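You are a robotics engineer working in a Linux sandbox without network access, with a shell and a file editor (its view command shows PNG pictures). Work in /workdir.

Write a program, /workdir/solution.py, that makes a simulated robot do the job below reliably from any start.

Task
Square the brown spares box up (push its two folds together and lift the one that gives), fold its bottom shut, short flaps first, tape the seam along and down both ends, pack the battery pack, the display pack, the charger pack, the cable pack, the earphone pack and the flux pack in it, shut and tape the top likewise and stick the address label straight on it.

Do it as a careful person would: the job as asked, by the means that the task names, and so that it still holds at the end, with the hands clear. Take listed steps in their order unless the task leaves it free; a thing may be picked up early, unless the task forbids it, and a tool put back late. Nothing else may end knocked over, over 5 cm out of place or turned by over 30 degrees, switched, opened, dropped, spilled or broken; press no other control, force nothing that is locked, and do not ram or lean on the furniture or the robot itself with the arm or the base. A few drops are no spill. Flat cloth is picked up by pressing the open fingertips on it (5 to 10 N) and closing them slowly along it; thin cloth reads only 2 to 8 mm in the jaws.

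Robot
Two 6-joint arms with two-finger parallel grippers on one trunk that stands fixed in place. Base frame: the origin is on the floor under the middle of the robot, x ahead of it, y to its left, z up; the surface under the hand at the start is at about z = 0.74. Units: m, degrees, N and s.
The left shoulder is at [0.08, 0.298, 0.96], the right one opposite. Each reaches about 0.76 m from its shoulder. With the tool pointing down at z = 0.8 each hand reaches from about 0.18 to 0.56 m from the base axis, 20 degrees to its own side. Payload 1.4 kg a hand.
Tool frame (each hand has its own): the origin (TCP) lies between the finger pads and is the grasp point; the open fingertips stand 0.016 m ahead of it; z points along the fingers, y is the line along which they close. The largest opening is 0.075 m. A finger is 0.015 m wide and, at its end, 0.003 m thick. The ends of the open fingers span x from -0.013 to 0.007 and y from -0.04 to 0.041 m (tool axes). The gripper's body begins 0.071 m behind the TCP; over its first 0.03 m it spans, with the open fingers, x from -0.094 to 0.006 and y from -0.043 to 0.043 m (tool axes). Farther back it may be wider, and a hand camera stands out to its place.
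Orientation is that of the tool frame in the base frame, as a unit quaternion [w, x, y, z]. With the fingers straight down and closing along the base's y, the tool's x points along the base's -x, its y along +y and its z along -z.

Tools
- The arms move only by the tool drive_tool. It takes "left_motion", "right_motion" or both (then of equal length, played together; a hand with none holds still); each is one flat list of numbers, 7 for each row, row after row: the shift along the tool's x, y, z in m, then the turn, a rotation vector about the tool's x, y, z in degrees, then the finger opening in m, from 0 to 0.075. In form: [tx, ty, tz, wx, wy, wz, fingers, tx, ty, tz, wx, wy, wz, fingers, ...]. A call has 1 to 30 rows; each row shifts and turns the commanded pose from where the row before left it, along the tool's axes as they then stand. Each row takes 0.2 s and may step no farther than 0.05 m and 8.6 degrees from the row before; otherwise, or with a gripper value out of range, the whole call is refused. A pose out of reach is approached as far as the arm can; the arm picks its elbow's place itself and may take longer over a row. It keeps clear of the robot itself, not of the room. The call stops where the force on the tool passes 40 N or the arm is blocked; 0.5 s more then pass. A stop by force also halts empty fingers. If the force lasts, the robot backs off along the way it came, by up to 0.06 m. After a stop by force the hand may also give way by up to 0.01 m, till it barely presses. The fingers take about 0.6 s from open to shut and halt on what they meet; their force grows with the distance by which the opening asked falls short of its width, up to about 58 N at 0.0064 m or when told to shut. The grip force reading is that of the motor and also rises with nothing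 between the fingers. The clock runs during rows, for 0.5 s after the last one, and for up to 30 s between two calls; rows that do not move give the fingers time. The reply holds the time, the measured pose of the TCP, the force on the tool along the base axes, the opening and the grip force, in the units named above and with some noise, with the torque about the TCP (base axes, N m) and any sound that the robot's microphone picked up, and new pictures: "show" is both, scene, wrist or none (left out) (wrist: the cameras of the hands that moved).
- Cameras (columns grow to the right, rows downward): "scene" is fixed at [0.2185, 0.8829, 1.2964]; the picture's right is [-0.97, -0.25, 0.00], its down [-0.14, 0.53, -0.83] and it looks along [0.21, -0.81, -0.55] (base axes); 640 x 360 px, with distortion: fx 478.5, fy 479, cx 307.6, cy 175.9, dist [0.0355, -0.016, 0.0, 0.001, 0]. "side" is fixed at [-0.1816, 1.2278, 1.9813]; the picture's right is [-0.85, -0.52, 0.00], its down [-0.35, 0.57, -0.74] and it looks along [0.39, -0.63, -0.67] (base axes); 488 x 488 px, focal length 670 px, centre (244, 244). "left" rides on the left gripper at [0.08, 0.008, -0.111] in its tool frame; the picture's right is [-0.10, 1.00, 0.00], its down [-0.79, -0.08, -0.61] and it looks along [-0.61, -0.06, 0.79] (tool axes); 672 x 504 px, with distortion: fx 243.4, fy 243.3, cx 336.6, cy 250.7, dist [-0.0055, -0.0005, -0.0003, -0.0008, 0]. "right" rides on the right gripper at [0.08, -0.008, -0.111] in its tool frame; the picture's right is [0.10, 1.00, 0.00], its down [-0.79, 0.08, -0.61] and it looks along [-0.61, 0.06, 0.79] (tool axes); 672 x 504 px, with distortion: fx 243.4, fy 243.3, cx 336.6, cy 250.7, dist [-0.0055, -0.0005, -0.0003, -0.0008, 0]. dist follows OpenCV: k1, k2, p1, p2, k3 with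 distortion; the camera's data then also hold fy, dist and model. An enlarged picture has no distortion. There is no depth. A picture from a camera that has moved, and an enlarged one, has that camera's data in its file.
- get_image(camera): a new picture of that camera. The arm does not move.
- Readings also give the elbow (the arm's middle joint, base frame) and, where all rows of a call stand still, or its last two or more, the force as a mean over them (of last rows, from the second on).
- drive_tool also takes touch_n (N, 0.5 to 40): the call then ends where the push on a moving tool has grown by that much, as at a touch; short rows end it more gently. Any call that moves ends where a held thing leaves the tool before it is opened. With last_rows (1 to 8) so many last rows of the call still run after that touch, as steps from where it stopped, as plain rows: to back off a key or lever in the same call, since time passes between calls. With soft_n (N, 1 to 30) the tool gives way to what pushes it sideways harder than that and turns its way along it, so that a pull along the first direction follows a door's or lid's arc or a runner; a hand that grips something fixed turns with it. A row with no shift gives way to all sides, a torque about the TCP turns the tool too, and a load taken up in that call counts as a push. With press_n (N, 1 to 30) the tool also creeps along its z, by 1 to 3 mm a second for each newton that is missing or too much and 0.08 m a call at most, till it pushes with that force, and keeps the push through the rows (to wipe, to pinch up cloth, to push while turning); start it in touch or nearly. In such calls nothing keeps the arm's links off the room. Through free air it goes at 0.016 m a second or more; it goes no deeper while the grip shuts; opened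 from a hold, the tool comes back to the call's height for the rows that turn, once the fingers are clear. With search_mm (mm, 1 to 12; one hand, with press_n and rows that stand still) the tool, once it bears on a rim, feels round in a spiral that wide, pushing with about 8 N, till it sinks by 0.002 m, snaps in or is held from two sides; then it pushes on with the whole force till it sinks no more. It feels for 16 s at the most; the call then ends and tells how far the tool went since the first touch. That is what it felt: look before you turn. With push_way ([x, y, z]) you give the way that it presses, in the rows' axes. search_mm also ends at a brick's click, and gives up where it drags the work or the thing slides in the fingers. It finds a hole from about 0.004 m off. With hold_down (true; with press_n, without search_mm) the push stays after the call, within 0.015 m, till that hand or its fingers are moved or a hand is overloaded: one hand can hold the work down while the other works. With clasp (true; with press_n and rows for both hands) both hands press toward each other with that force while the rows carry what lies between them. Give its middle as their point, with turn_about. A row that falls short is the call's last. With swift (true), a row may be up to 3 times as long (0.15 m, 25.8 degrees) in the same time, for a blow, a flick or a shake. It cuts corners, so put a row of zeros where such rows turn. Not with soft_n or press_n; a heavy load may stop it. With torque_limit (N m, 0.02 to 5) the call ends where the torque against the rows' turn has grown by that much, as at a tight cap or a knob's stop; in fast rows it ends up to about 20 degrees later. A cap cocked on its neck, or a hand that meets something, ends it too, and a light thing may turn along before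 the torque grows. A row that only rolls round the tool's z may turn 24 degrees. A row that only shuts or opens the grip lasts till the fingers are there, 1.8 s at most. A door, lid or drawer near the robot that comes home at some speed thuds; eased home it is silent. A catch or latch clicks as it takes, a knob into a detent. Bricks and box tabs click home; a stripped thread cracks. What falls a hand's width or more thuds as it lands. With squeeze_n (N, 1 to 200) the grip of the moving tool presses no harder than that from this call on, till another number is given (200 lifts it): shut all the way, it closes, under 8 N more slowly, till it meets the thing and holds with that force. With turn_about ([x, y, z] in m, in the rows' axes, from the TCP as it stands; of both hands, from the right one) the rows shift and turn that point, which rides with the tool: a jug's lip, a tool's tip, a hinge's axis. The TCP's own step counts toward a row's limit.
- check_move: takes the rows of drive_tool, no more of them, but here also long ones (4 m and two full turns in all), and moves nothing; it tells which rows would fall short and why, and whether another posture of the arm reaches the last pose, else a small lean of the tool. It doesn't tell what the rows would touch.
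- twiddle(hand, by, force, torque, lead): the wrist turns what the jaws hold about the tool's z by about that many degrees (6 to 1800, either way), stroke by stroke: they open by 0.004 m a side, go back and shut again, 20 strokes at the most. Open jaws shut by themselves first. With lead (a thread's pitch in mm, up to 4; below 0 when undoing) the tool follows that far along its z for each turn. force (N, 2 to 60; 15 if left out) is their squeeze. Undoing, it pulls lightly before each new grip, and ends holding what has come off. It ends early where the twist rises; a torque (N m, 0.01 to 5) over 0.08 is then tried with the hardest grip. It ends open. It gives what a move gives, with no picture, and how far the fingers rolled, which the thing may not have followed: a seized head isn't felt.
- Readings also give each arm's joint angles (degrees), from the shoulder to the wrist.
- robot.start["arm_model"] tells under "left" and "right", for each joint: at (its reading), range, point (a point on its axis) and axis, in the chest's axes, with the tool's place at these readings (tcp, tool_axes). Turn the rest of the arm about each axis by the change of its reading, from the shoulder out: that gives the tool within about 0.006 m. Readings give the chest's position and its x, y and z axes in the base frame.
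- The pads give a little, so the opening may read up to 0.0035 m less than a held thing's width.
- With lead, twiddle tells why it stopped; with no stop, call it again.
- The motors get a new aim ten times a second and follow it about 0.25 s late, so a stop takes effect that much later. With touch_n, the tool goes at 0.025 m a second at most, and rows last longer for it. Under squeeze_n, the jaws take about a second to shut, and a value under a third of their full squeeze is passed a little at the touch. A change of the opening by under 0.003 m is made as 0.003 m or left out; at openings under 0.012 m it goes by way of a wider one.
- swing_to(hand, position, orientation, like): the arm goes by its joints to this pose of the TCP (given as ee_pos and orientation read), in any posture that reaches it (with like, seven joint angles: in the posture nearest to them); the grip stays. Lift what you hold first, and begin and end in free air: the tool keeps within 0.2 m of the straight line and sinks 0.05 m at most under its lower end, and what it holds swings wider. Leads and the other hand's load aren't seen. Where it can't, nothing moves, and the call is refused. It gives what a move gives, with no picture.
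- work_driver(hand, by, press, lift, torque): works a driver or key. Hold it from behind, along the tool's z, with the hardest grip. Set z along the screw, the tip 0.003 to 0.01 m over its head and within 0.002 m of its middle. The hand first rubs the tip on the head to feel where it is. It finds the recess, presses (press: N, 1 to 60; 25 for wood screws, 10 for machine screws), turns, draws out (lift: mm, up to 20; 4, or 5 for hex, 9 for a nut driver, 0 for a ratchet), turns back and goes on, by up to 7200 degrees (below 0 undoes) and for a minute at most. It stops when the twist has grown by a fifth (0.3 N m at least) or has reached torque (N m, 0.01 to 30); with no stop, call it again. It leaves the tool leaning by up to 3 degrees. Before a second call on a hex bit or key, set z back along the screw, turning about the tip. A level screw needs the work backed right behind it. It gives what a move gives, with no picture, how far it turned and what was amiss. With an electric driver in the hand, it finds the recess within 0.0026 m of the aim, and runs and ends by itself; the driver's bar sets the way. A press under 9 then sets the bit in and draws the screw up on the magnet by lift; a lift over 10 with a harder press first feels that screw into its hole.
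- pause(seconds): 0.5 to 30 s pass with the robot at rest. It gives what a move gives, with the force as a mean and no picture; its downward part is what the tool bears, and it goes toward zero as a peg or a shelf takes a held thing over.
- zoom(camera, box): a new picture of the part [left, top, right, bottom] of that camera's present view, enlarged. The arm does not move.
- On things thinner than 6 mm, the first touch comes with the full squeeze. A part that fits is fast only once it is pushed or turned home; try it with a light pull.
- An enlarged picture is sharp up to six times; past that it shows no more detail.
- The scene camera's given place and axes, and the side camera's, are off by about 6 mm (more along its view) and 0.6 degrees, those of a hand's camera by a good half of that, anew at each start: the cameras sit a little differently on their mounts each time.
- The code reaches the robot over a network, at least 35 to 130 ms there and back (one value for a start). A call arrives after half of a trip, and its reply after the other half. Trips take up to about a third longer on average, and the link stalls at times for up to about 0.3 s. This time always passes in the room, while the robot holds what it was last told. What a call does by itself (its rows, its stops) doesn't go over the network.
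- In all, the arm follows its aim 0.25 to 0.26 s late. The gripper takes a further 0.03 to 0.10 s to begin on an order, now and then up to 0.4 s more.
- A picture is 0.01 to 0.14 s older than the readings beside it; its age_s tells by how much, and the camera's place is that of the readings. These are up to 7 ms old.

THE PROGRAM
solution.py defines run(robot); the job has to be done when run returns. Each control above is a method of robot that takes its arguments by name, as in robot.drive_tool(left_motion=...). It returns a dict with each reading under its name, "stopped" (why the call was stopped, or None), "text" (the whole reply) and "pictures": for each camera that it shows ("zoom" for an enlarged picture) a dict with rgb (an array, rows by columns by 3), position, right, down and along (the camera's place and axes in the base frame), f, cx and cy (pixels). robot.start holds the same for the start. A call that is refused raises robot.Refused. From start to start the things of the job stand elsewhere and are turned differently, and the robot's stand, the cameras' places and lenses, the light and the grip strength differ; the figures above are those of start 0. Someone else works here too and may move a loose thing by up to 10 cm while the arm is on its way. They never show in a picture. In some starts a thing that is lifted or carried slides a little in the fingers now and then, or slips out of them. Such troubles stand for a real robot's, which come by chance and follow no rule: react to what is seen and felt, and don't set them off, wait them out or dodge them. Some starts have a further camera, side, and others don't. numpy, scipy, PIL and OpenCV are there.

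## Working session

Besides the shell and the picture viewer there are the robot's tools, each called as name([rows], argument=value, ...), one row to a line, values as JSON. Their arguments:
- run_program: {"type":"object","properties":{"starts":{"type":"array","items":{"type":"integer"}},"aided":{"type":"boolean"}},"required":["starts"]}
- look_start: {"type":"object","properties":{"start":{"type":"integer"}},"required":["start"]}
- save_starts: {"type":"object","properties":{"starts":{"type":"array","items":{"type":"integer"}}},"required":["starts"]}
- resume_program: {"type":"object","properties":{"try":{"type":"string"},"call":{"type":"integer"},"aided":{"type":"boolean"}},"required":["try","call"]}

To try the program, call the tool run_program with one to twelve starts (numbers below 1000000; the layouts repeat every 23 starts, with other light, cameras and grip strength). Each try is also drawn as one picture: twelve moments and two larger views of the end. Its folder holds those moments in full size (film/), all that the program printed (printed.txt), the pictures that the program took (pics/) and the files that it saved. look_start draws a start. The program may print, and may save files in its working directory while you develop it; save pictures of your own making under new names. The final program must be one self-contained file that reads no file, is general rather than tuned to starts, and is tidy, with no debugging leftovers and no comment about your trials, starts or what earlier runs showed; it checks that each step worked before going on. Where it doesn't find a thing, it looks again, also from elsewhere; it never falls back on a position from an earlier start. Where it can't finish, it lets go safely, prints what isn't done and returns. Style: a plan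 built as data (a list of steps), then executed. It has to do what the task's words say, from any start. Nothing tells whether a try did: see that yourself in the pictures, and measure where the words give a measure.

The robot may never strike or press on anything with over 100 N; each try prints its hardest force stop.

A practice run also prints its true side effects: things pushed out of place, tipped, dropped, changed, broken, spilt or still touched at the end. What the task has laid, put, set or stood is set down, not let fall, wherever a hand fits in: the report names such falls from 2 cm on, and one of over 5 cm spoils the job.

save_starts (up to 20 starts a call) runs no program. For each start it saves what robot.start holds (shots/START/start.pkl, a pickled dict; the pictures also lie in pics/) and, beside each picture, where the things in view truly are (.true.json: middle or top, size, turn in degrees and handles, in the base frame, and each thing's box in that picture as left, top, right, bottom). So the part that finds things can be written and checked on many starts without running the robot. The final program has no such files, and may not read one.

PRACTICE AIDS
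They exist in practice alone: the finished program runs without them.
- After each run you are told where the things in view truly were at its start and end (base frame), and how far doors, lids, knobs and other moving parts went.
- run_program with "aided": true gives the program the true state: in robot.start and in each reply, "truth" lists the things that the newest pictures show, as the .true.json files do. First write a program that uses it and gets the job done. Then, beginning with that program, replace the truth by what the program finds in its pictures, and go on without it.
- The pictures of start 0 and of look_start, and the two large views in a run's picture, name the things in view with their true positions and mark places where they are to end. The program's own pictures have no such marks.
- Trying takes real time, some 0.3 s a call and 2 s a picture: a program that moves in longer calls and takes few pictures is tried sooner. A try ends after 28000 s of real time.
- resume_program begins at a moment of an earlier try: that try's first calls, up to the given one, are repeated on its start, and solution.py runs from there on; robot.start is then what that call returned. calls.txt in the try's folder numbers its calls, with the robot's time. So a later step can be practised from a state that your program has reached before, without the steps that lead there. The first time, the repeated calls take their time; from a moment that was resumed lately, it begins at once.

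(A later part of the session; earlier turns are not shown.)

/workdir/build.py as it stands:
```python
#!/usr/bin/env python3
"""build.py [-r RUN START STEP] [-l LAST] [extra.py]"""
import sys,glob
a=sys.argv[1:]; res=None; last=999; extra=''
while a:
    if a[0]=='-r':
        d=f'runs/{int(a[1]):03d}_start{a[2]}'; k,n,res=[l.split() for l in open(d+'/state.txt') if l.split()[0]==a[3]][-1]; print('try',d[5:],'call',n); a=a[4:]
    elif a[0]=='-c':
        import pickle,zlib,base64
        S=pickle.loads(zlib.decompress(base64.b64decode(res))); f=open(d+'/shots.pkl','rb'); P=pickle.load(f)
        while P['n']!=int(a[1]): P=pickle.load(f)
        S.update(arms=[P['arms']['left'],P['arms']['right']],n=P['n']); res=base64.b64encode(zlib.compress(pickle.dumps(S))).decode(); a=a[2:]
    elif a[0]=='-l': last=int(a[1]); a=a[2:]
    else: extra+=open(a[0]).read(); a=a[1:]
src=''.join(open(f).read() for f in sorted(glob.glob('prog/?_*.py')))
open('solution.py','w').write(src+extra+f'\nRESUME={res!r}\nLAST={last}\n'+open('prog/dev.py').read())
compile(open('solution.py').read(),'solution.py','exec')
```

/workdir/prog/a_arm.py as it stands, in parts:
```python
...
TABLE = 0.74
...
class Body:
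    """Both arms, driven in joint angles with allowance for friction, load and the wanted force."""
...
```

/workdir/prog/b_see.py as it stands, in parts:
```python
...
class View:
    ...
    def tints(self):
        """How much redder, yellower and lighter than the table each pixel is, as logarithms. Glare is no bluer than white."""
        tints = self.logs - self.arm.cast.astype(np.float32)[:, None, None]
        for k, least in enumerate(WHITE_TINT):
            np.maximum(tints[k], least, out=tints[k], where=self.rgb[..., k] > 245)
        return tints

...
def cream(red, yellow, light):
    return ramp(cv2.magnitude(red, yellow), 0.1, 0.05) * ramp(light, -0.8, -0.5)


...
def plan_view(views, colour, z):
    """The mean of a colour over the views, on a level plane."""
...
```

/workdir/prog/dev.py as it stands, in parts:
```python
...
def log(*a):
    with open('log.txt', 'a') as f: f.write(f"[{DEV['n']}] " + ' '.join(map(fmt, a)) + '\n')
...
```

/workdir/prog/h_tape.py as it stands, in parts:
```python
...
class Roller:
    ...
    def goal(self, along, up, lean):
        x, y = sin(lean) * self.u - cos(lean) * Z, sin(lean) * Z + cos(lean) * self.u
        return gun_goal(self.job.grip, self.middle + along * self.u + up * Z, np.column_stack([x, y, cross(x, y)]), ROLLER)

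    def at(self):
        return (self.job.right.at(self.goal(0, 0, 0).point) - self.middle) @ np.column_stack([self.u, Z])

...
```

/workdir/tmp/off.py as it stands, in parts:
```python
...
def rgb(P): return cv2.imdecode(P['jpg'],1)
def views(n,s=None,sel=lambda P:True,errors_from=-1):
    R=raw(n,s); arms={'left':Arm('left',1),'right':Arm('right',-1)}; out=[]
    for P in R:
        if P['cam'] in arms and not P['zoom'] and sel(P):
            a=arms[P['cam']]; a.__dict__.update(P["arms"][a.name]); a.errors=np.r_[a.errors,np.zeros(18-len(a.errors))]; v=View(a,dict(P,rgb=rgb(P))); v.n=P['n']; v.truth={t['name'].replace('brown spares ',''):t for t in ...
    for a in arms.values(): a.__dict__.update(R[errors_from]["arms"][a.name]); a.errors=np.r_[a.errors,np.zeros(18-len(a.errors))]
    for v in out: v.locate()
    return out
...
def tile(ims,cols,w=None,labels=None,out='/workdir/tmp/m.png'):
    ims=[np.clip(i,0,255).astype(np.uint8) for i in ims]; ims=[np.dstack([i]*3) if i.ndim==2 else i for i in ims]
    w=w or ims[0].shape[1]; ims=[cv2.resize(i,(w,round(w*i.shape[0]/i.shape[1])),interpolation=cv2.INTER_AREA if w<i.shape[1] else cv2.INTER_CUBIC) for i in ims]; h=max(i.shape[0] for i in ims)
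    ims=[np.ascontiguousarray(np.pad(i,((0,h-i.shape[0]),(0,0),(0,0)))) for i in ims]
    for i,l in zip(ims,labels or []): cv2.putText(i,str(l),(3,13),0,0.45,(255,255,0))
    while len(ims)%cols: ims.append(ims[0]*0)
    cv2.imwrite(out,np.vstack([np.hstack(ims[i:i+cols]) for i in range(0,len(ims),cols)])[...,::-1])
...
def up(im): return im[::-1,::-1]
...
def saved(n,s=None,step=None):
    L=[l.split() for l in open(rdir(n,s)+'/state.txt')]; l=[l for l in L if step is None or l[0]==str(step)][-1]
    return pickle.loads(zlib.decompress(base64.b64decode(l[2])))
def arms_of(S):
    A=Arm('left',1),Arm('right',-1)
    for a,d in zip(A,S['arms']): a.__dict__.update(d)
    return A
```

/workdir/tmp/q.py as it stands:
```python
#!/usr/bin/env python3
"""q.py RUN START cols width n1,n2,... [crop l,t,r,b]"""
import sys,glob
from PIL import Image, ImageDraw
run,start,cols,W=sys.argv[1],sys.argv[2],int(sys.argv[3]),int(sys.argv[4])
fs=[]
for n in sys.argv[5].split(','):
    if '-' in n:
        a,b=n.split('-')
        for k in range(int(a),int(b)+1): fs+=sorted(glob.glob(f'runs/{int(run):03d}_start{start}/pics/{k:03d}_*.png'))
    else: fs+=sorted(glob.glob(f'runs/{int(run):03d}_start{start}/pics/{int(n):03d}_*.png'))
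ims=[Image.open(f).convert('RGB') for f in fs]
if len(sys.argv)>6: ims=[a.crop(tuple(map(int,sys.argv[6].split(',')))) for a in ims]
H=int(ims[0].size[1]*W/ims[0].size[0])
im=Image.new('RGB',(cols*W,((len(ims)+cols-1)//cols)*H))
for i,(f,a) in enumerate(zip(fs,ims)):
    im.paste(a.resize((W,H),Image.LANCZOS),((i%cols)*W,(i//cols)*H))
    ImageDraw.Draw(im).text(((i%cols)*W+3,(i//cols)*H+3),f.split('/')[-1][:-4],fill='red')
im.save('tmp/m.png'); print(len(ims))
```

View /workdir/tmp/m.png

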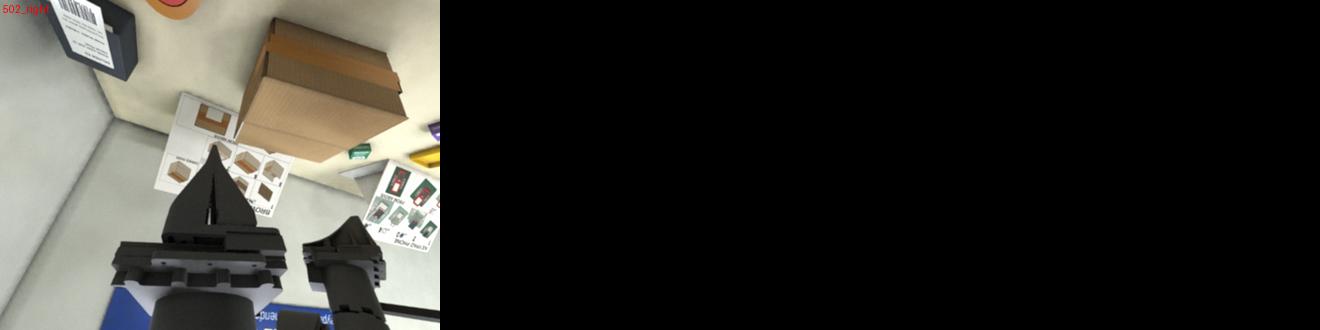

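```bash
cd /workdir && ls runs/104_start125/pics/*.png | sed 's/.*\///' | sort -n | tail -40 | tr '\n' ' '; echo; ls runs/104_start121/pics/*.png | sed 's/.*\///' | sort -n | tail -40 | tr '\n' ' '; N=$(ls runs/104_start125/pics/*.png | sed 's/.*\///;s/_.*//' | sort -n | tail -36 | sed -n '1,3p;6p;9p;12p' | tr '\n' ',' | sed 's/,$//'); tmp/q.py 104 125 3 440 $N
```

```text
539_left.png 540_right.png 542_left.png 543_right.png 547_left.png 549_left.png 554_left.png 561_left.png 564_left.png 568_left.png 574_left.png 576_left.png 580_left.png 587_left.png 590_left.png 594_left.png 601_left.png 603_left.png 607_left.png 613_left.png 616_left.png 620_left.png 626_left.png 628_left.png 632_left.png 639_left.png 641_left.png 646_left.png 653_left.png 655_left.png 659_left.png 665_left.png 667_left.png 671_left.png 679_left.png 681_left.png 685_left.png 691_left.png 693_left.png 697_left.png 
579_left.png 580_right.png 583_left.png 584_right.png 588_left.png 590_left.png 595_left.png 601_left.png 603_left.png 609_left.png 615_left.png 617_left.png 621_left.png 627_left.png 629_left.png 635_left.png 641_left.png 643_left.png 647_left.png 653_left.png 655_left.png 659_left.png 666_left.png 668_left.png 672_left.png 678_left.png 680_left.png 684_left.png 690_left.png 692_left.png 697_left.png 704_left.png 706_left.png 710_left.png 716_left.png 718_left.png 722_left.png 728_left.png 731_left.png 735_left.png 6
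```

View /workdir/tmp/m.png

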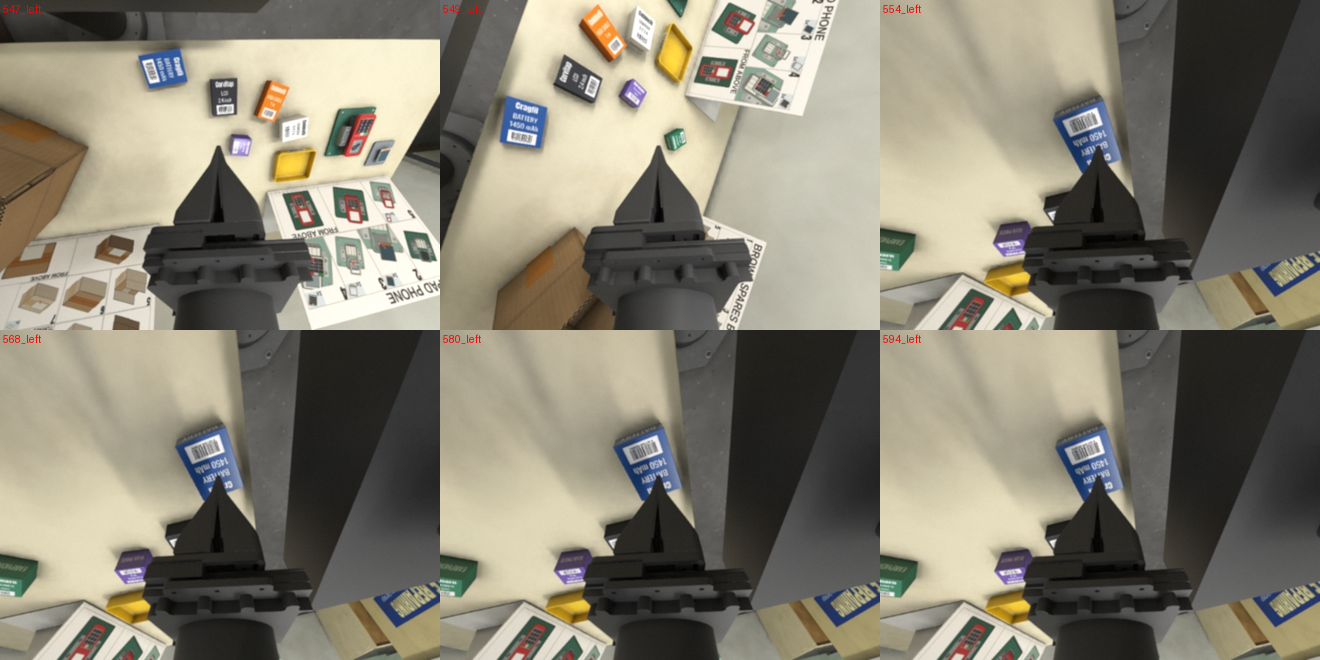

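```bash
cd /workdir && tmp/q.py 104 121 3 440 588,595,601,609,615,621; cat prog/dev.py; cat exp/trace.py
```

```text
6


# ======== development only
import pickle, json, base64, zlib, traceback, time
np.set_printoptions(suppress=True, precision=4, linewidth=220)
DEV = dict(n=0, T={}, job=None)
def fmt(a):
    if isinstance(a, (float, np.floating)): return f'{a:.4g}'
    if isinstance(a, (tuple, list)): return '(' + ' '.join(map(fmt, a)) + ')'
    if isinstance(a, np.ndarray): return '[' + ' '.join(fmt(x) for x in a) + ']'
    return str(a)
def log(*a):
    with open('log.txt', 'a') as f: f.write(f"[{DEV['n']}] " + ' '.join(map(fmt, a)) + '\n')
def note(r):
    for t in r.get('truth') or []: DEV['T'][t['name'].replace('brown spares ', '')] = dict(t, n=DEV['n'])
def state(fresh=4):
    T = {k: v for k, v in DEV['T'].items() if v['n'] > DEV['n'] - fresh}; t = T.get('box', {})
    N = {k.replace('back', 'kack'): v['now'] for k, v in T.items() if 'now' in v}
    th = [v if 'kack' not in k else round(180 - v, 1) for k, v in N.items() if 'wall' in k]
    c = ''
    if t and t['tilt'] > 80:
        o = [vec(*T[k]['centre']) for k in ('box left wall', 'box back wall', 'box right wall') if k in T]; f = vec(*t['centre']); v = cross(Z, heading(t['yaw']))
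        if o and th: s = np.sign((o[0] - f) @ v); c = f + 0.077 * v * s + 0.075 * cos(th[0]) * heading(t['yaw'])
    return f"T: c={fmt(c)} front={t.get('centre')} yaw={t.get('yaw')} tilt={t.get('tilt')} th={th[:1]} " + ' '.join(f"{''.join(w[0] for w in k.split()[1:3]).upper()}={v:.0f}" for k, v in sorted(N.items()) if 'flap' in k and abs(v) > 2)
def peek(tag='', cams=('scene', 'side')):
    if not DEV['T']: return
    b = DEV['job'].body
    for c in cams:
        if c in DEV['cams']: b.call('get_image', camera=c)
    log(tag, state(len(cams)))
def rep(tag, *arms):
    for a in arms or DEV['job'].arms:
        log(tag, a.name[0], 'tip', a.at().round(3), 'e', ((a.at() - a.goal().place) * 1000).round(), 'F', DEV['job'].body.reply[a.name + '_force'], 'g', a.width)
def zoom(p, half=0.15, cam='scene'):
    P = DEV['cams'].get(cam)
    if P is None: return
    hh, w = (360, 640) if cam == 'scene' else (488, 488)
    d = np.array(p) - P['position']; z = d @ P['along']; u = P['cx'] + P['f'] * (d @ P['right']) / z; v = P['cy'] + P['f'] * (d @ P['down']) / z
    a = min(max(P['f'] * half / z, w / 12), w / 2 - 1); b = a * hh / w; u = np.clip(u, a, w - a); v = np.clip(v, b, hh - b)
    DEV['job'].body.call('zoom', camera=cam, box=[int(u - a), int(v - b), int(u + a), int(v + b)])
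_call = Body.call
def call(self, control, **a):
    DEV['n'] += 1; r = _call(self, control, **a); note(r)
    if control != 'zoom':
        ex = [l for l in r['text'].split('\n') if not l.startswith(('left', 'right', 'chest', 'clock', 'taken', 'stops so far', 'heard: rip'))]
        ex = [l for l in ex if not (l.startswith('hardest') and l in DEV.setdefault('seen', set()))]; DEV.setdefault('seen', set()).update(ex)
        if ex: log('TEXT', ex)
    for c, P in (r.get('pictures') or {}).items():
        P = dict(P, cam=a.get('camera', c), zoom=control == 'zoom', n=DEV['n'], truth=r.get('truth'), arms={m.name: {k: v for k, v in m.__dict__.items()} for m in self.arms})
        P['jpg'] = cv2.imencode('.png', P.pop('rgb'), [cv2.IMWRITE_PNG_COMPRESSION, 1])[1]
        with open('shots.pkl', 'ab') as f: pickle.dump(P, f)
    return r
Body.call = call
_play = Body.play
def play(self, paths):
    for arm, path in paths.items():
        m = [arm.inverse(g.place, g.axes, g.point)[1] for g in path]
        if min(m) < -0.5: log('REACH', arm.name, traceback.extract_stack()[-3].name, traceback.extract_stack()[-2].name, int(np.argmin(m)), len(m), round(min(m)), arm.solve(path[int(np.argmin(m))]).round())
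    return _play(self, paths)
Body.play = play
def plain(x):
    if isinstance(x, Arm): return ('ARM', x.name)
    if isinstance(x, tuple) and hasattr(x, '_fields'): return ('NT', type(x).__name__, [plain(y) for y in x])
    if isinstance(x, dict): return {k: plain(v) for k, v in x.items()}
    if isinstance(x, list): return [plain(v) for v in x]
    if hasattr(x, '__dict__') and type(x).__name__ in globals(): return ('OBJ', type(x).__name__, plain(x.__dict__))
    return x
def rich(x, job):
    if isinstance(x, tuple) and x and isinstance(x[0], str):
        if x[0] == 'ARM': return getattr(job, x[1])
        if x[0] == 'NT': return globals()[x[1]](*[rich(y, job) for y in x[2]])
        if x[0] == 'OBJ': o = object.__new__(globals()[x[1]]); o.__dict__.update(rich(x[2], job)); return o
    if isinstance(x, dict): return {k: rich(v, job) for k, v in x.items()}
    if isinstance(x, list): return [rich(v, job) for v in x]
    return x
def checkpoint(job, k):
    S = dict(k=k, n=DEV['n'], T=DEV['T'], cams=DEV['cams'], arms=[a.__dict__ for a in job.arms], reply={k: v for k, v in job.body.reply.items() if k not in ('pictures', 'truth', 'arm_model')},
             job=plain({k: v for k, v in job.__dict__.items() if k not in ('body', 'left', 'right', 'arms', 'stock', 'survey')}))
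    with open('state.txt', 'a') as f: f.write(f"{k} {DEV['n']} {base64.b64encode(zlib.compress(pickle.dumps(S))).decode()}\n")
_Job = Job.__init__
def init(job, robot):
    S = RESUME and pickle.loads(zlib.decompress(base64.b64decode(RESUME)))
    if S: robot.start.update(S['reply'])
    _Job(job, robot); DEV['job'] = job; DEV['first'] = 0
    if S:
        for a, d in zip(job.arms, S['arms']): a.__dict__.update(d)
        job.__dict__.update(rich(S['job'], job)); DEV.update(n=S['n'], T=S['T'], cams=S['cams'], first=S['k'])
    else:
        DEV['cams'] = {c: {k: v for k, v in P.items() if k != 'rgb'} for c, P in robot.start['pictures'].items() if c in ('scene', 'side')}; note(robot.start)
Job.__init__ = init
def watched(k, name, step):
    def go(job, *a):
        if k < DEV['first'] or k >= LAST: return
        checkpoint(job, k); log(f'==== {k} {name}  clock', job.body.reply['clock']); t = time.process_time()
        try: out = step(job, *a)
        except Trouble as e: log('TROUBLE', e); peek(); raise
        except Exception as e: log(traceback.format_exc()[-700:]); raise Trouble('CRASH ' + repr(e))
        log('done', state(), 'cpu', time.process_time() - t)
        if k + 1 == min(LAST, len(PLAN)): checkpoint(job, k + 1)
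        return out
    return go
PLAN[:] = [(s[0], watched(k, s[0], s[1]), *s[2:]) for k, s in enumerate(PLAN)]
_run = run
def run(robot):
    try: _run(robot)
    except Trouble as e: print('TROUBLE', e)
def gunrep(r):
    if not DEV['T']: return
    job = DEV['job']; job.body.call('get_image', camera='side' if 'side' in DEV['cams'] else 'scene'); t = DEV['T']['red tape gun']
    if t['n'] < DEV['n']: job.body.call('get_image', camera='right'); t = DEV['T']['red tape gun']
    A, o = in_hand(job.grip); B = np.column_stack([r.u, r.v, Z]); bx = DEV['T']['box']
    w = heading(bx['yaw'] + 90); shift = level(vec(*bx['centre']) + 0.077 * w * np.sign((r.middle - bx['centre']) @ w) - r.middle, 0)
    e = [((vec(*p) - shift - job.right.at(o + A @ q)) @ B * 1000).round() for p, q in ((t['centre'], vec(0, 0, 0.029)), (t['handles'][0], vec(-0.094, -0.018, 0.029)))]
    log('GUN', 'centre', e[0], 'handle', e[1], 'roller~', (e[0] + 1.5 * (e[0] - e[1])).round(), 'box shift', (shift @ B * 1000).round()[:2], bx['yaw'], bx['tilt'], DEV['n'] - bx['n'])
def packrep(job):
    if not DEV['T']: return
    m, u, v = rim(job); job.look({job.left: patch(-0.05, 0.05, -0.05, 0.05, 0) + level(m, 0.77)}, floor=1.0)
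    for name in PACKS:
        t = DEV['T'].get(name + ' pack')
        if t and name not in job.packs: log('  IN', name, ((vec(*t['centre']) - level(m, 0.744)) @ np.column_stack([u, v, Z]) * 1000).round(), 'yaw', wrap(t['yaw'] - job.box[2], 180), 'tilt', t['tilt'], 'age', DEV['n'] - t['n'])
def labrep(tag):
    if not DEV['T']: return
    job = DEV['job']; zoom(job.right.at() if tag in ('shut', 'after') else rim(job)[0] + 0.02 * Z, 0.12); t = DEV['T']['address label']; m, u, v = rim(job, 0.003)
    log('LAB', tag, ((vec(*t['centre']) - m) @ np.column_stack([u, v, Z]) * 1000).round(), 'yaw', wrap(t['yaw'] + 90 - job.box[2], 180), 'tilt', t['tilt'], 'age', DEV['n'] - t['n'], 'F', job.body.reply['right_force'])

_drive = Body.drive
def drive(self, paths):
    out = _drive(self, paths)
    for arm in paths:
        log('drive', arm.name[0], [f.name for f in traceback.extract_stack()[-4:-1]], len(paths[arm]), 'tip', arm.at().round(3), 'e', ((arm.at() - arm.goal().place) * 1000).round(), 'dq', (arm.angles - arm.wanted).round(), 'q', arm.reading.round(), 'F', self.reply[arm.name + '_force'])
        if arm.name == 'right' and DEV['n'] < TRACE_END: zoom(arm.at(), 0.2, 'side')
    return out
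Body.drive = drive
TRACE_END = 0
```

View /workdir/tmp/m.png

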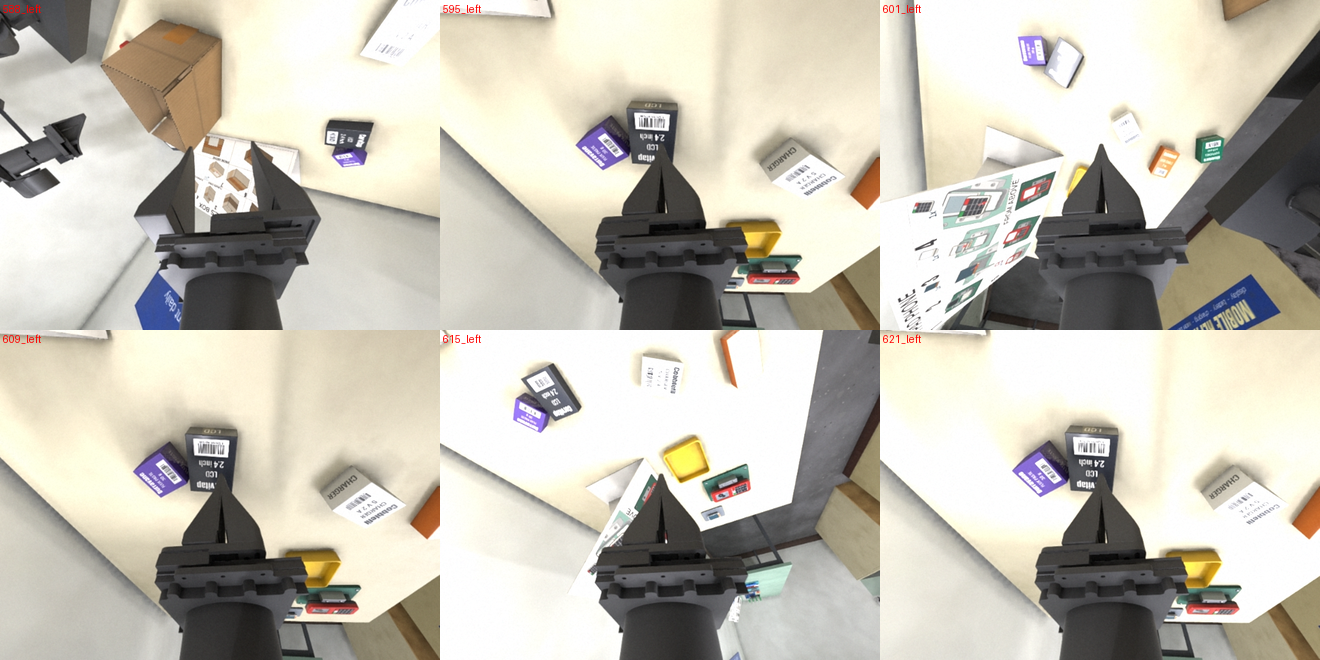

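```bash
cd /workdir && cat > exp/trace2.py <<'EOF'

_drive = Body.drive
def drive(self, paths):
    out = _drive(self, paths)
    names = [f.name for f in traceback.extract_stack()]
    if 'drag' in names:
      for arm in paths:
        log('drive', arm.name[0], names[-4:-1], len(paths[arm]), 'tip', arm.at().round(3), 'e', ((arm.at() - arm.goal().place) * 1000).round(), 'dq', (arm.angles - arm.wanted).round(), 'q', arm.reading.round(), 'F', self.reply[arm.name + '_force'])
    return out
Body.drive = drive
EOF
./build.py -l 14 exp/trace2.py
```

```text
(no output)
```

run_program(starts=[121,125])

```text
start 121: the program ran to its end; ended at 213 s after 114 calls; force stops 0; side effects: none; picture: runs/105_start121/film.png
truly, at the start (base frame, m): brown spares box middle [0.329, 0.084, 0.742], turned -84.0 degrees; battery pack middle [0.324, 0.257, 0.751], turned 23.0 degrees; brown spares box inside top [0.287, 0.079, 0.818], turned -84.0 degrees; display pack middle [0.634, 0.257, 0.752], turned -13.0 degrees; charger pack middle [0.438, 0.337, 0.758], turned 54.0 degrees; cable pack middle [0.312, 0.376, 0.754], turned -175.0 degrees; earphone pack middle [0.23, 0.302, 0.755], turned 36.0 degrees; flux pack middle [0.498, 0.174, 0.756], turned -80.0 degrees; address label middle [0.579, -0.451, 0.815], turned -86.0 degrees; brown spares box back bottom flap middle [0.258, -0.074, 0.751], turned to 0.0 degrees (shut 90.0, open 0.0); brown spares box back wall middle [0.344, -0.065, 0.751], turned to 178.0 degrees (shut 90.0, open 0.0); brown spares box front bottom flap middle [0.243, 0.075, 0.742], turned to 0.0 degrees (shut 90.0, open 0.0); brown spares box left bottom flap middle [0.243, 0.11, 0.748], turned to 0.0 degrees (shut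 90.0, open 0.0); brown spares box left wall middle [0.325, 0.119, 0.748], turned to 2.0 degrees (shut 90.0, open 0.0); brown spares box back top flap middle [0.43, -0.057, 0.751], turned to 0.0 degrees (shut 90.0, open 0.0); brown spares box front top flap middle [0.415, 0.093, 0.742], turned to 0.0 degrees (shut 90.0, open 0.0)
truly, at the end (base frame, m): brown spares box middle [0.329, 0.084, 0.742], turned -84.0 degrees; battery pack middle [0.317, 0.282, 0.751], turned 146.0 degrees; brown spares box inside top [0.287, 0.079, 0.818], turned -84.0 degrees; display pack middle [0.634, 0.257, 0.752], turned -13.0 degrees; charger pack middle [0.438, 0.337, 0.758], turned 54.0 degrees; cable pack middle [0.312, 0.376, 0.754], turned -175.0 degrees; earphone pack middle [0.23, 0.302, 0.755], turned 36.0 degrees; flux pack middle [0.712, 0.274, 0.756], turned -66.0 degrees; address label middle [0.579, -0.451, 0.815], turned -86.0 degrees; red tape gun middle [0.363, -0.303, 0.769], turned 6.0 degrees; brown spares box left wall middle [0.325, 0.119, 0.748], turned to 2.0 degrees (shut 90.0, open 0.0); brown spares box left bottom flap middle [0.243, 0.11, 0.748], turned to 0.0 degrees (shut 90.0, open 0.0); brown spares box right bottom flap middle [0.266, -0.109, 0.744], turned to -0.0 degrees (shut 90.0, open 0.0); brown spares box left top flap middle [0.407, 0.127, 0.748], turned to 0.0 degrees (shut 90.0, open 0.0); brown spares box right wall middle [0.348, -0.101, 0.744], turned to 2.0 degrees (shut 90.0, open 0.0); brown spares box back bottom flap middle [0.258, -0.074, 0.751], turned to 0.0 degrees (shut 90.0, open 0.0)
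truly, parts that move: brown spares box back bottom flap turns from 90 (shut) to 0 (open) degrees: 0 at the start, 0 to 0 on the way, 0 at the end; brown spares box back wall turns from 90 (shut) to 0 (open) degrees: 178 at the start, 178 to 178 on the way, 178 at the end; brown spares box front bottom flap turns from 90 (shut) to 0 (open) degrees: 0 at the start, 0 to 0 on the way, 0 at the end; brown spares box left bottom flap turns from 90 (shut) to 0 (open) degrees: 0 at the start, 0 to 0 on the way, 0 at the end; brown spares box left wall turns from 90 (shut) to 0 (open) degrees: 2 at the start, 2 to 2 on the way, 2 at the end; brown spares box back top flap turns from 90 (shut) to 0 (open) degrees: 0 at the start, 0 to 0 on the way, 0 at the end; brown spares box front top flap turns from 90 (shut) to 0 (open) degrees: 0 at the start, 0 to 0 on the way, 0 at the end; brown spares box left top flap turns from 90 (shut) to 0 (open) degrees: 0 at the start, 0 to 0 on the way, 0 at the end
Could not move the packs out of the way: it is not where it was.
Not done: move the packs out of the way; square the box up; stand it bottom up; fold the short bottom flaps; lay the tape gun ready; turn the box for taping; fold the long bottom flaps; tape the bottom; turn the box over; stand it for packing; pack the battery pack; pack the display pack; pack the charger pack; pack the cable pack; pack the earphone pack; pack the flux pack; turn the box for its short flaps; fold the short top flaps; turn the box for taping; fold the long top flaps; tape the top; turn the box for the label; put the tape gun back; stick the label on; smooth the label down.

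start 125: the program ran to its end; ended at 1123 s after 712 calls; force stops 0; side effects: none; picture: runs/105_start125/film.png
truly, at the start (base frame, m): brown spares box middle [0.411, 0.144, 0.742], turned -104.0 degrees; battery pack middle [0.229, 0.284, 0.751], turned 7.0 degrees; brown spares box inside top [0.37, 0.154, 0.818], turned -104.0 degrees; display pack middle [0.28, 0.389, 0.752], turned 90.0 degrees; charger pack middle [0.607, 0.253, 0.758], turned -81.0 degrees; cable pack middle [0.294, 0.489, 0.754], turned 71.0 degrees; earphone pack middle [0.559, 0.38, 0.755], turned 134.0 degrees; flux pack middle [0.423, 0.327, 0.756], turned -124.0 degrees; address label middle [0.483, -0.401, 0.815], turned -95.0 degrees; brown spares box back bottom flap middle [0.291, 0.02, 0.751], turned to 0.0 degrees (shut 90.0, open 0.0); brown spares box back wall middle [0.375, -0.001, 0.751], turned to 178.0 degrees (shut 90.0, open 0.0); brown spares box left bottom flap middle [0.34, 0.198, 0.748], turned to 0.0 degrees (shut 90.0, open 0.0); brown spares box front bottom flap middle [0.327, 0.165, 0.742], turned to 0.0 degrees (shut 90.0, open 0.0); brown spares box back top flap middle [0.459, -0.022, 0.751], turned to 0.0 degrees (shut 90.0, open 0.0); brown spares box left wall middle [0.42, 0.178, 0.748], turned to 2.0 degrees (shut 90.0, open 0.0); red tape gun middle [0.384, -0.238, 0.769], turned -2.0 degrees
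truly, at the end (base frame, m): brown spares box middle [0.448, 0.031, 0.79], turned -39.0 degrees; battery pack middle [0.479, -0.043, 0.758], turned -40.0 degrees; brown spares box inside top [0.4, -0.029, 0.748], turned -39.0 degrees; display pack middle [0.425, 0.003, 0.756], turned -39.0 degrees; charger pack middle [0.357, 0.543, 0.758], turned 10.0 degrees; cable pack middle [0.294, 0.489, 0.754], turned 71.0 degrees; earphone pack middle [0.559, 0.38, 0.755], turned 134.0 degrees; flux pack middle [0.386, 0.424, 0.756], turned -9.0 degrees; address label middle [0.483, -0.401, 0.815], turned -95.0 degrees; brown spares box back top flap middle [0.357, -0.092, 0.876], turned to 0.3 degrees (shut 90.0, open 0.0); brown spares box left top flap middle [0.315, 0.039, 0.872], turned to 0.2 degrees (shut 90.0, open 0.0); red tape gun middle [0.334, -0.206, 0.769], turned -51.0 degrees; brown spares box front top flap middle [0.448, 0.031, 0.876], turned to -0.2 degrees (shut 90.0, open 0.0); brown spares box back wall middle [0.357, -0.093, 0.79], turned to 92.5 degrees (shut 90.0, open 0.0); brown spares box right top flap middle [0.489, -0.101, 0.872], turned to -0.0 degrees (shut 90.0, open 0.0); brown spares box left wall middle [0.315, 0.039, 0.79], turned to 87.5 degrees (shut 90.0, open 0.0)
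truly, parts that move: brown spares box back bottom flap turns from 90 (shut) to 0 (open) degrees: 0 at the start, -18.2 to 90.5 on the way, 90.3 at the end; brown spares box back wall turns from 90 (shut) to 0 (open) degrees: 178 at the start, 45 to 178 on the way, 92.5 at the end; brown spares box left bottom flap turns from 90 (shut) to 0 (open) degrees: 0 at the start, 0 to 154.8 on the way, 90.6 at the end; brown spares box front bottom flap turns from 90 (shut) to 0 (open) degrees: 0 at the start, 0 to 90.4 on the way, 90.2 at the end; brown spares box back top flap turns from 90 (shut) to 0 (open) degrees: 0 at the start, -1.3 to 2.2 on the way, 0.3 at the end; brown spares box left wall turns from 90 (shut) to 0 (open) degrees: 2 at the start, 2 to 135 on the way, 87.5 at the end; brown spares box right wall turns from 90 (shut) to 0 (open) degrees: 2 at the start, 2 to 135 on the way, 87.5 at the end; brown spares box right top flap turns from 90 (shut) to 0 (open) degrees: -0 at the start, -0 to -0 on the way, -0 at the end
The box is packed, taped and labelled.
```

```bash
cd /workdir && cut -c1-200 runs/105_start121/log.txt | sed -n 1,70p; echo ======; sed -n '/==== 12/,/==== 13/p' runs/105_start125/log.txt | cut -c1-220 | head -30
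```

```text
[0] ==== 0 find the box  clock 0
[7] rough [0.356 0.012 -90] ([0.3371 0.005715 -84.03 2] [0.006544 0.004752 0.8272 0.009999] 0.8753 316)
[38] fine ([0.3318 0.01013 -83.63 2] [9.998e-05 9.996e-05 0.01997 0.009995] 0.7875 2075)
[38] done T: c= front=None yaw=None tilt=None th=[]  cpu 3.842
[38] ==== 1 find the other things  clock 64.3
[49] find scarlet [0.36 -0.296 4] 0.7158 [0.358 -0.3008 6.066] 0.9143 1249
[49] find white [0.576 -0.452 -90] 0.8295 [0.5756 -0.4474 -86.05] 0.8972 349
[49] find blue [0.316 0.26 30] 0.7729 [0.3176 0.2587 23.71] 0.8928 883
[49] find black [0.624 0.26 165] 0.6909 [0.629 0.261 167.1] 0.9234 699
[49] find white [0.428 0.34 45] 0.687 [0.4311 0.3386 54.52] 0.599 357
[49] find orange [0.304 0.376 0] 0.5168 [0.3044 0.3783 5.382] 0.8287 387
[49] find green [0.224 0.304 45] 0.7723 [0.2228 0.3029 36.1] 0.9167 594
[49] find purple [0.492 0.176 90] 0.8095 [0.4929 0.1758 100.2] 0.9036 525
[49] survey 0.18 -0.5348 [0.358 -0.3008 6.066] [0.5756 -0.4474 -86.05] {'battery': array([ 0.3176,  0.2587, 23.7081]), 'display': array([  0.629 ,   0.261 , 167.0926]), 'charger': array([ 0.4311,  0.3
[49] done T: c= front=None yaw=None tilt=None th=[]  cpu 9.881
[49] ==== 2 move the packs out of the way  clock 87.7
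[53] find blue [0.316 0.26 30] 0.8087 [0.3161 0.2581 23.76] 0.9825 168
[53] clear battery [0.3161 0.2581 23.76] (90 9) [0.312 0.288 147.4]
[59] bare 16 0
[62] pick l tip [0.315 0.273 0.753] e [4 -0 -0] F (2 -0.8 -1.6) g 0.0722
[75] find blue [0.312 0.284 150] 0.8085 [0.3094 0.2836 145.7] 0.8807 155
[75] now [0.3094 0.2836 145.7] None None
[79] find purple [0.496 0.176 105] 0.6166 [0.494 0.176 100.7] 0.7559 96
[79] clear flux [0.494 0.176 100.7] (90 9) None
[79] way [[0.496 0.176] [0.552 0.176] [0.608 0.18] [0.664 0.192] [0.712 0.228] [0.716 0.284]] [0.716 0.284 0]
[80] drive l (rise play play) 7 tip [0.426 0.287 0.861] e [-4 1 -4] dq [0 0 1 0 1 0] q [-1 41 73 76 93 56] F (-0.7 -0.7 -2)
[81] drive l (hover hover swing) 7 tip [0.499 0.172 0.866] e [3 -4 1] dq [0 -0 0 -1 -1 -0] q [11 42 69 65 89 83] F (-3.3 0.3 0)
[83] drive l (move play play) 3 tip [0.496 0.177 0.788] e [0 1 -2] dq [0 0 0 -0 0 -0] q [11 46 78 51 89 83] F (0.7 0.1 1.6)
[84] bare 6 0
[85] drive l (move play play) 4 tip [0.496 0.173 0.774] e [0 -3 2] dq [0 -0 0 -0 -1 0] q [11 48 80 48 89 83] F (0.5 -0.3 2.2)
[86] drive l (slide play play) 27 tip [0.716 0.286 0.769] e [0 2 -3] dq [-0 0 0 -1 0 0] q [-3 71 45 29 87 85] F (7.5 -0.6 6.1)
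[87] drive l (move play play) 2 tip [0.718 0.282 0.772] e [2 -4 3] dq [0 -0 0 -1 -0 0] q [-3 71 45 29 86 84] F (-2.5 0.5 0.1)
[87] dragged l tip [0.718 0.282 0.772] e [2 -4 3] F (-2.5 0.5 0.1) g 0
[88] drive l (rise play play) 7 tip [0.712 0.285 0.841] e [-5 -1 -24] dq [0 2 1 -0 -0 0] q [-3 66 38 42 86 84] F (-2.6 0.1 -1.2)
[92] find purple [0.664 0.28 135] 0.01704 [0.6612 0.2705 126.9] 0.102 10
[92] find purple [0.644 0.316 135] 1.748e-05 [0.6479 0.3101 138.2] 0.06593 6
[92] find purple [0.644 0.24 135] 1.039e-07 [0.6437 0.2448 141.7] 0.1226 13
[97] find purple [0.668 0.276 135] 0.04615 [0.6814 0.2702 113.5] 0.2121 35
[97] find purple [0.648 0.316 135] 0.0001733 [0.6511 0.3088 139.1] 0.08485 14
[97] find purple [0.648 0.232 135] 1.735e-05 [0.6448 0.2384 140.9] 0.07609 14
[101] find purple [0.668 0.276 135] 0.02535 [0.6806 0.2679 112.3] 0.205 49
[101] find purple [0.644 0.316 135] 1.011e-05 [0.6458 0.3095 140.6] 0.07627 18
[101] find purple [0.644 0.236 135] 3.025e-06 [0.6429 0.2452 145.5] 0.1181 30
[105] find purple [0.668 0.272 135] 0.04247 [0.682 0.2695 113] 0.2456 70
[105] find purple [0.648 0.312 135] 7.061e-05 [0.6495 0.3096 134.3] 0.0636 18
[105] find purple [0.1 -0.7 165] 0 [0.1 -0.7 165] 0 0
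[109] find purple [0.668 0.276 135] 0.03732 [0.706 0.2786 113.8] 0.8099 277
[109] find purple [0.644 0.316 135] 1.262e-05 [0.6415 0.3086 148.2] 0.08571 30
[109] find purple [0.644 0.236 135] 2.438e-06 [0.6427 0.2453 146] 0.1257 47
[109] TROUBLE it is not where it was
======
[521] ==== 12 pack the battery pack  clock 791.6
[525] find blue [0.224 0.284 0] 0.8927 [0.2229 0.2829 7.69] 0.9837 121
[525] fetch battery [0.2229 0.2829 7.69] None
[525] way [[0.224 0.284] [0.232 0.284] [0.24 0.284] [0.248 0.284] [0.256 0.284] [0.264 0.284] [0.272 0.284]] [0.272 0.284 0]
[527] drive l (hover hover swing) 18 tip [0.222 0.283 0.966] e [-2 -1 1] dq [0 -0 -0 1 -0 -0] q [-9 -24 122 80 90 72] F (2.1 -0.8 2.2)
[529] drive l (move play play) 7 tip [0.215 0.283 0.778] e [-9 -1 -2] dq [-0 0 1 1 0 0] q [-8 2 151 34 92 75] F (0.1 1.9 2.1)
[530] bare 6 0
[531] drive l (move play play) 4 tip [0.222 0.283 0.761] e [-2 -1 -1] dq [0 0 0 -0 -0 0] q [-8 6 152 27 92 75] F (0.3 1.1 1.5)
[532] drive l (slide play play) 8 tip [0.294 0.29 0.76] e [22 6 -2] dq [-0 1 -0 -5 1 1] q [-7 9 147 17 92 78] F (-2.1 1 0.4)
[533] drive l (move play play) 2 tip [0.293 0.288 0.759] e [-1 -2 -1] dq [0 0 0 -0 -1 -0] q [-8 13 143 22 91 76] F (-3.3 -1.6 0.8)
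[533] dragged l tip [0.293 0.288 0.759] e [-1 -2 -1] F (-3.3 -1.6 0.8) g 0
[534] drive l (rise play play) 7 tip [0.298 0.291 0.966] e [4 1 1] dq [0 -0 0 -1 0 0] q [-7 -9 111 74 91 76] F (0.3 0 -1.9)
[538] find blue [0.224 0.288 0] 0.8547 [0.224 0.284 7.41] 0.886 101
[538] fetch battery [0.224 0.284 7.41] None
[538] way [[0.224 0.284] [0.232 0.284] [0.24 0.284] [0.248 0.284] [0.256 0.284] [0.264 0.284] [0.272 0.284]] [0.272 0.284 0]
[539] drive l (hover hover swing) 13 tip [0.22 0.282 0.966] e [-4 -2 1] dq [0 -1 0 1 -0 -0] q [-9 -24 122 80 90 73] F (2.7 -1.4 1.8)
[541] drive l (move play play) 7 tip [0.216 0.284 0.779] e [-8 0 -1] dq [-0 1 0 1 0 0] q [-8 2 150 34 92 74] F (0.2 1.4 2.3)
[542] bare 6 0
[543] drive l (move play play) 4 tip [0.222 0.283 0.76] e [-2 -1 -2] dq [0 0 0 -0 -0 0] q [-8 6 152 27 92 74] F (0.5 1.4 2.2)
[544] drive l (slide play play) 8 tip [0.294 0.29 0.76] e [22 6 -2] dq [-0 1 -1 -5 1 1] q [-7 9 147 17 92 77] F (-3.2 1.3 0.5)
[545] drive l (move play play) 2 tip [0.293 0.29 0.759] e [-0 -1 -0] dq [-0 0 -0 -0 -0 -0] q [-8 13 143 22 91 76] F (-2.1 -0.5 1.7)
[545] dragged l tip [0.293 0.29 0.759] e [-0 -1 -0] F (-2.1 -0.5 1.7) g 0
[546] drive l (rise play play) 7 tip [0.298 0.291 0.967] e [4 1 2] dq [0 -1 0 -1 0 0] q [-7 -9 111 74 91 76] F (0.2 0.9 -1.6)
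[550] find blue [0.224 0.288 0] 0.8525 [0.224 0.2843 7.428] 0.8947 102
[550] fetch battery [0.224 0.2843 7.428] None
[550] way [[0.224 0.284] [0.232 0.284] [0.24 0.284] [0.248 0.284] [0.256 0.284] [0.264 0.284] [0.272 0.284]] [0.272 0.284 0]
[551] drive l (hover hover swing) 13 tip [0.221 0.282 0.967] e [-3 -2 2] dq [0 -1 0 1 -0 -0] q [-9 -24 122 80 90 72] F (1.9 -1.1 1.8)
[553] drive l (move play play) 7 tip [0.215 0.284 0.778] e [-9 -0 -2] dq [-0 1 0 1 0 0] q [-8 2 150 34 92 74] F (-0.1 1 0.8)
[554] bare 6 0
[555] drive l (move play play) 4 tip [0.222 0.283 0.761] e [-2 -1 -1] dq [-0 0 0 -0 -0 0] q [-8 6 152 27 92 74] F (-1.5 0.5 2.7)
```

```bash
cd /workdir && cat tmp/off.py; cat tmp/jobs.py | head -30; ls runs/*/shots.pkl | wc -l; du -sh runs; df -h /workdir | tail -1
```

```text
"""offline access to the program and to a run's pictures"""
import glob,pickle,os,sys,json,time
exec(''.join(open(f).read() for f in sorted(glob.glob('/workdir/prog/?_*.py'))))
np.set_printoptions(suppress=True,precision=4,linewidth=200)
def log(*a): print(*[np.round(x,4) if isinstance(x,(float,np.ndarray)) else x for x in a])
def rdir(n,s=None): return sorted(glob.glob(f'/workdir/runs/{n:03d}_start{"*" if s is None else s}'))[0]
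def raw(n,s=None):
    out=[]
    with open(rdir(n,s)+'/shots.pkl','rb') as f:
        while True:
            try: P=pickle.load(f)
            except EOFError: return out
            out.append(P)
def rgb(P): return cv2.imdecode(P['jpg'],1)
def views(n,s=None,sel=lambda P:True,errors_from=-1):
    R=raw(n,s); arms={'left':Arm('left',1),'right':Arm('right',-1)}; out=[]
    for P in R:
        if P['cam'] in arms and not P['zoom'] and sel(P):
            a=arms[P['cam']]; a.__dict__.update(P["arms"][a.name]); a.errors=np.r_[a.errors,np.zeros(18-len(a.errors))]; v=View(a,dict(P,rgb=rgb(P))); v.n=P['n']; v.truth={t['name'].replace('brown spares ',''):t for t in P['truth'] or []}; out.append(v)
    for a in arms.values(): a.__dict__.update(R[errors_from]["arms"][a.name]); a.errors=np.r_[a.errors,np.zeros(18-len(a.errors))]
    for v in out: v.locate()
    return out
def truth(V):
    T={}
    for v in V: T.update(v.truth)
    return T
def tile(ims,cols,w=None,labels=None,out='/workdir/tmp/m.png'):
    ims=[np.clip(i,0,255).astype(np.uint8) for i in ims]; ims=[np.dstack([i]*3) if i.ndim==2 else i for i in ims]
    w=w or ims[0].shape[1]; ims=[cv2.resize(i,(w,round(w*i.shape[0]/i.shape[1])),interpolation=cv2.INTER_AREA if w<i.shape[1] else cv2.INTER_CUBIC) for i in ims]; h=max(i.shape[0] for i in ims)
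    ims=[np.ascontiguousarray(np.pad(i,((0,h-i.shape[0]),(0,0),(0,0)))) for i in ims]
    for i,l in zip(ims,labels or []): cv2.putText(i,str(l),(3,13),0,0.45,(255,255,0))
    while len(ims)%cols: ims.append(ims[0]*0)
    cv2.imwrite(out,np.vstack([np.hstack(ims[i:i+cols]) for i in range(0,len(ims),cols)])[...,::-1])
def draw(v,solids,im=None,col=(0,255,0)):
    im=np.ascontiguousarray(np.clip(v.rgb,0,255).astype(np.uint8)) if im is None else im
    for s in solids:
        p=v.project(np.asarray(s)); cv2.polylines(im,[np.round(cv2.convexHull(np.clip(p,-3000,3000).astype(np.float32))*8).astype(np.int32)],True,col,1,cv2.LINE_AA,3)
    return im
def up(im): return im[::-1,::-1]
if os.path.exists('/workdir/tmp/m.png'): os.remove('/workdir/tmp/m.png')
import warnings; warnings.simplefilter('ignore')
def mosaic(V,z,res=0.003,x=(0.1,0.9),y=(-0.62,0.68)):
    G=np.stack(np.meshgrid(np.arange(*x,res),np.arange(*y,res),z,indexing='ij'),-1)[:,:,0]; S=[]
    for v in V:
        im,ok=v.spread_out(v.rgb,G); ok&=np.linalg.norm(G-v.place,axis=2)<3*(v.place[2]-z); ok&=(G-v.place)@v.axes[:,2]>0.05
        S.append(np.where(ok[...,None],im,np.nan))
    im=np.clip(up(np.nan_to_num(np.nanmedian(S,0))),0,255).astype(np.uint8).copy()
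    for a in np.arange(np.ceil(x[0]*10)/10,x[1],0.1): cv2.putText(im,f'-{a:.1f}',(0,int((x[1]-a)/res)+3),0,0.33,(255,0,0))
    for a in np.arange(np.ceil(y[0]*10)/10,y[1],0.1): cv2.putText(im,f'|{a:.1f}',(int((y[1]-a)/res)-1,im.shape[0]-4),0,0.33,(255,0,0))
    return im
SURVEYS=[(60,s) for s in (0,1,2,4,5,6,8,9,10,11)]
def crop(v,p,half,im=None,size=110):
    c=v.project(np.array(p,float)); r=half*243/max((p-v.place)@v.axes[:,2],0.02)
    M=np.array([[size/2/r,0,size/2-c[0]*size/2/r],[0,size/2/r,size/2-c[1]*size/2/r]])
    return cv2.warpAffine(np.clip(v.rgb if im is None else im,0,255).astype(np.uint8),M,(size,size),flags=cv2.INTER_CUBIC)
def sees(v,p): return sample(v.clear,v.project(np.array(p,float))[None,None])[0,0]>0 and (p-v.place)@v.axes[:,2]>0.05

exec(open('/workdir/tmp/lay.py').read().split("\n",1)[1].split("if __name__")[0].replace('def truth','def truth0').replace('V(','vec(').replace('az(','heading('))
def survey(r,s):
    V=views(r,s)[:30]; T={**truth0(s),**truth(V)}; t=T['box']; u=heading(t['yaw']); w=cross(Z,u); c=vec(*t['centre'])+0.075*u
    for v in V: v.arm.cast=np.zeros(3)
    P=np.array([[c+a*u+b*w+0.008*Z for a in np.linspace(-.15,.15,4) for b in np.linspace(-.09,.09,4)]]); balance(V,lambda v:v.tints_at(P),CARD_TINT); return V,T
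import base64,zlib
def saved(n,s=None,step=None):
    L=[l.split() for l in open(rdir(n,s)+'/state.txt')]; l=[l for l in L if step is None or l[0]==str(step)][-1]
    return pickle.loads(zlib.decompress(base64.b64decode(l[2])))
def arms_of(S):
    A=Arm('left',1),Arm('right',-1)
    for a,d in zip(A,S['arms']): a.__dict__.update(d)
    return A
exec(open('/workdir/tmp/off.py').read())
def all_jobs():
    J=pickle.load(open('/workdir/tmp/jobs.pkl','rb')); out={}
    for s,d in sorted(J.items()):
        j=object.__new__(Job); j.__dict__.update(d); j.left,j.right=j.arms=Arm('left',1),Arm('right',-1); out[s]=j
    return out
163
16G	runs
/dev/vda        252G   17G   65G  21% /
```

```bash
cd /workdir && cat > tmp/fx.py <<'EOF'
exec(open('/workdir/tmp/off.py').read())
def load(r,s,step=2):
    S=saved(r,s,step); V=views(r,s,lambda P:P['n']<=S['n']); j=object.__new__(Job); j.__dict__.update(S['job']); j.left,j.right=j.arms=arms_of(S); return j,V
if __name__=='__main__':
    j,V=load(105,121); print(len(V),[a.cast for a in j.arms])
    top=plan_view(V,cream,TABLE)
    L=[v for v in V if v.arm.name=='left']
    print([round(float((v.rgb.min(2)>245).mean()),2) for v in L])
    ims=[up(top)*255,up(j.fixed)*255]
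    for v in L[-3:]: ims+=[v.rgb,cream(*v.tints())*255]
    tile(ims,4,330)
EOF
python3 tmp/fx.py
```

```text
30 [array([0.0343, 0.1025, 5.6743]), array([0.0107, 0.1058, 5.277 ])]
[0.15, 0.22, 0.1, 0.13, 0.25, 0.18, 0.13, 0.26, 0.13, 0.12, 0.02, 0.16, 0.18, 0.21, 0.24]
```

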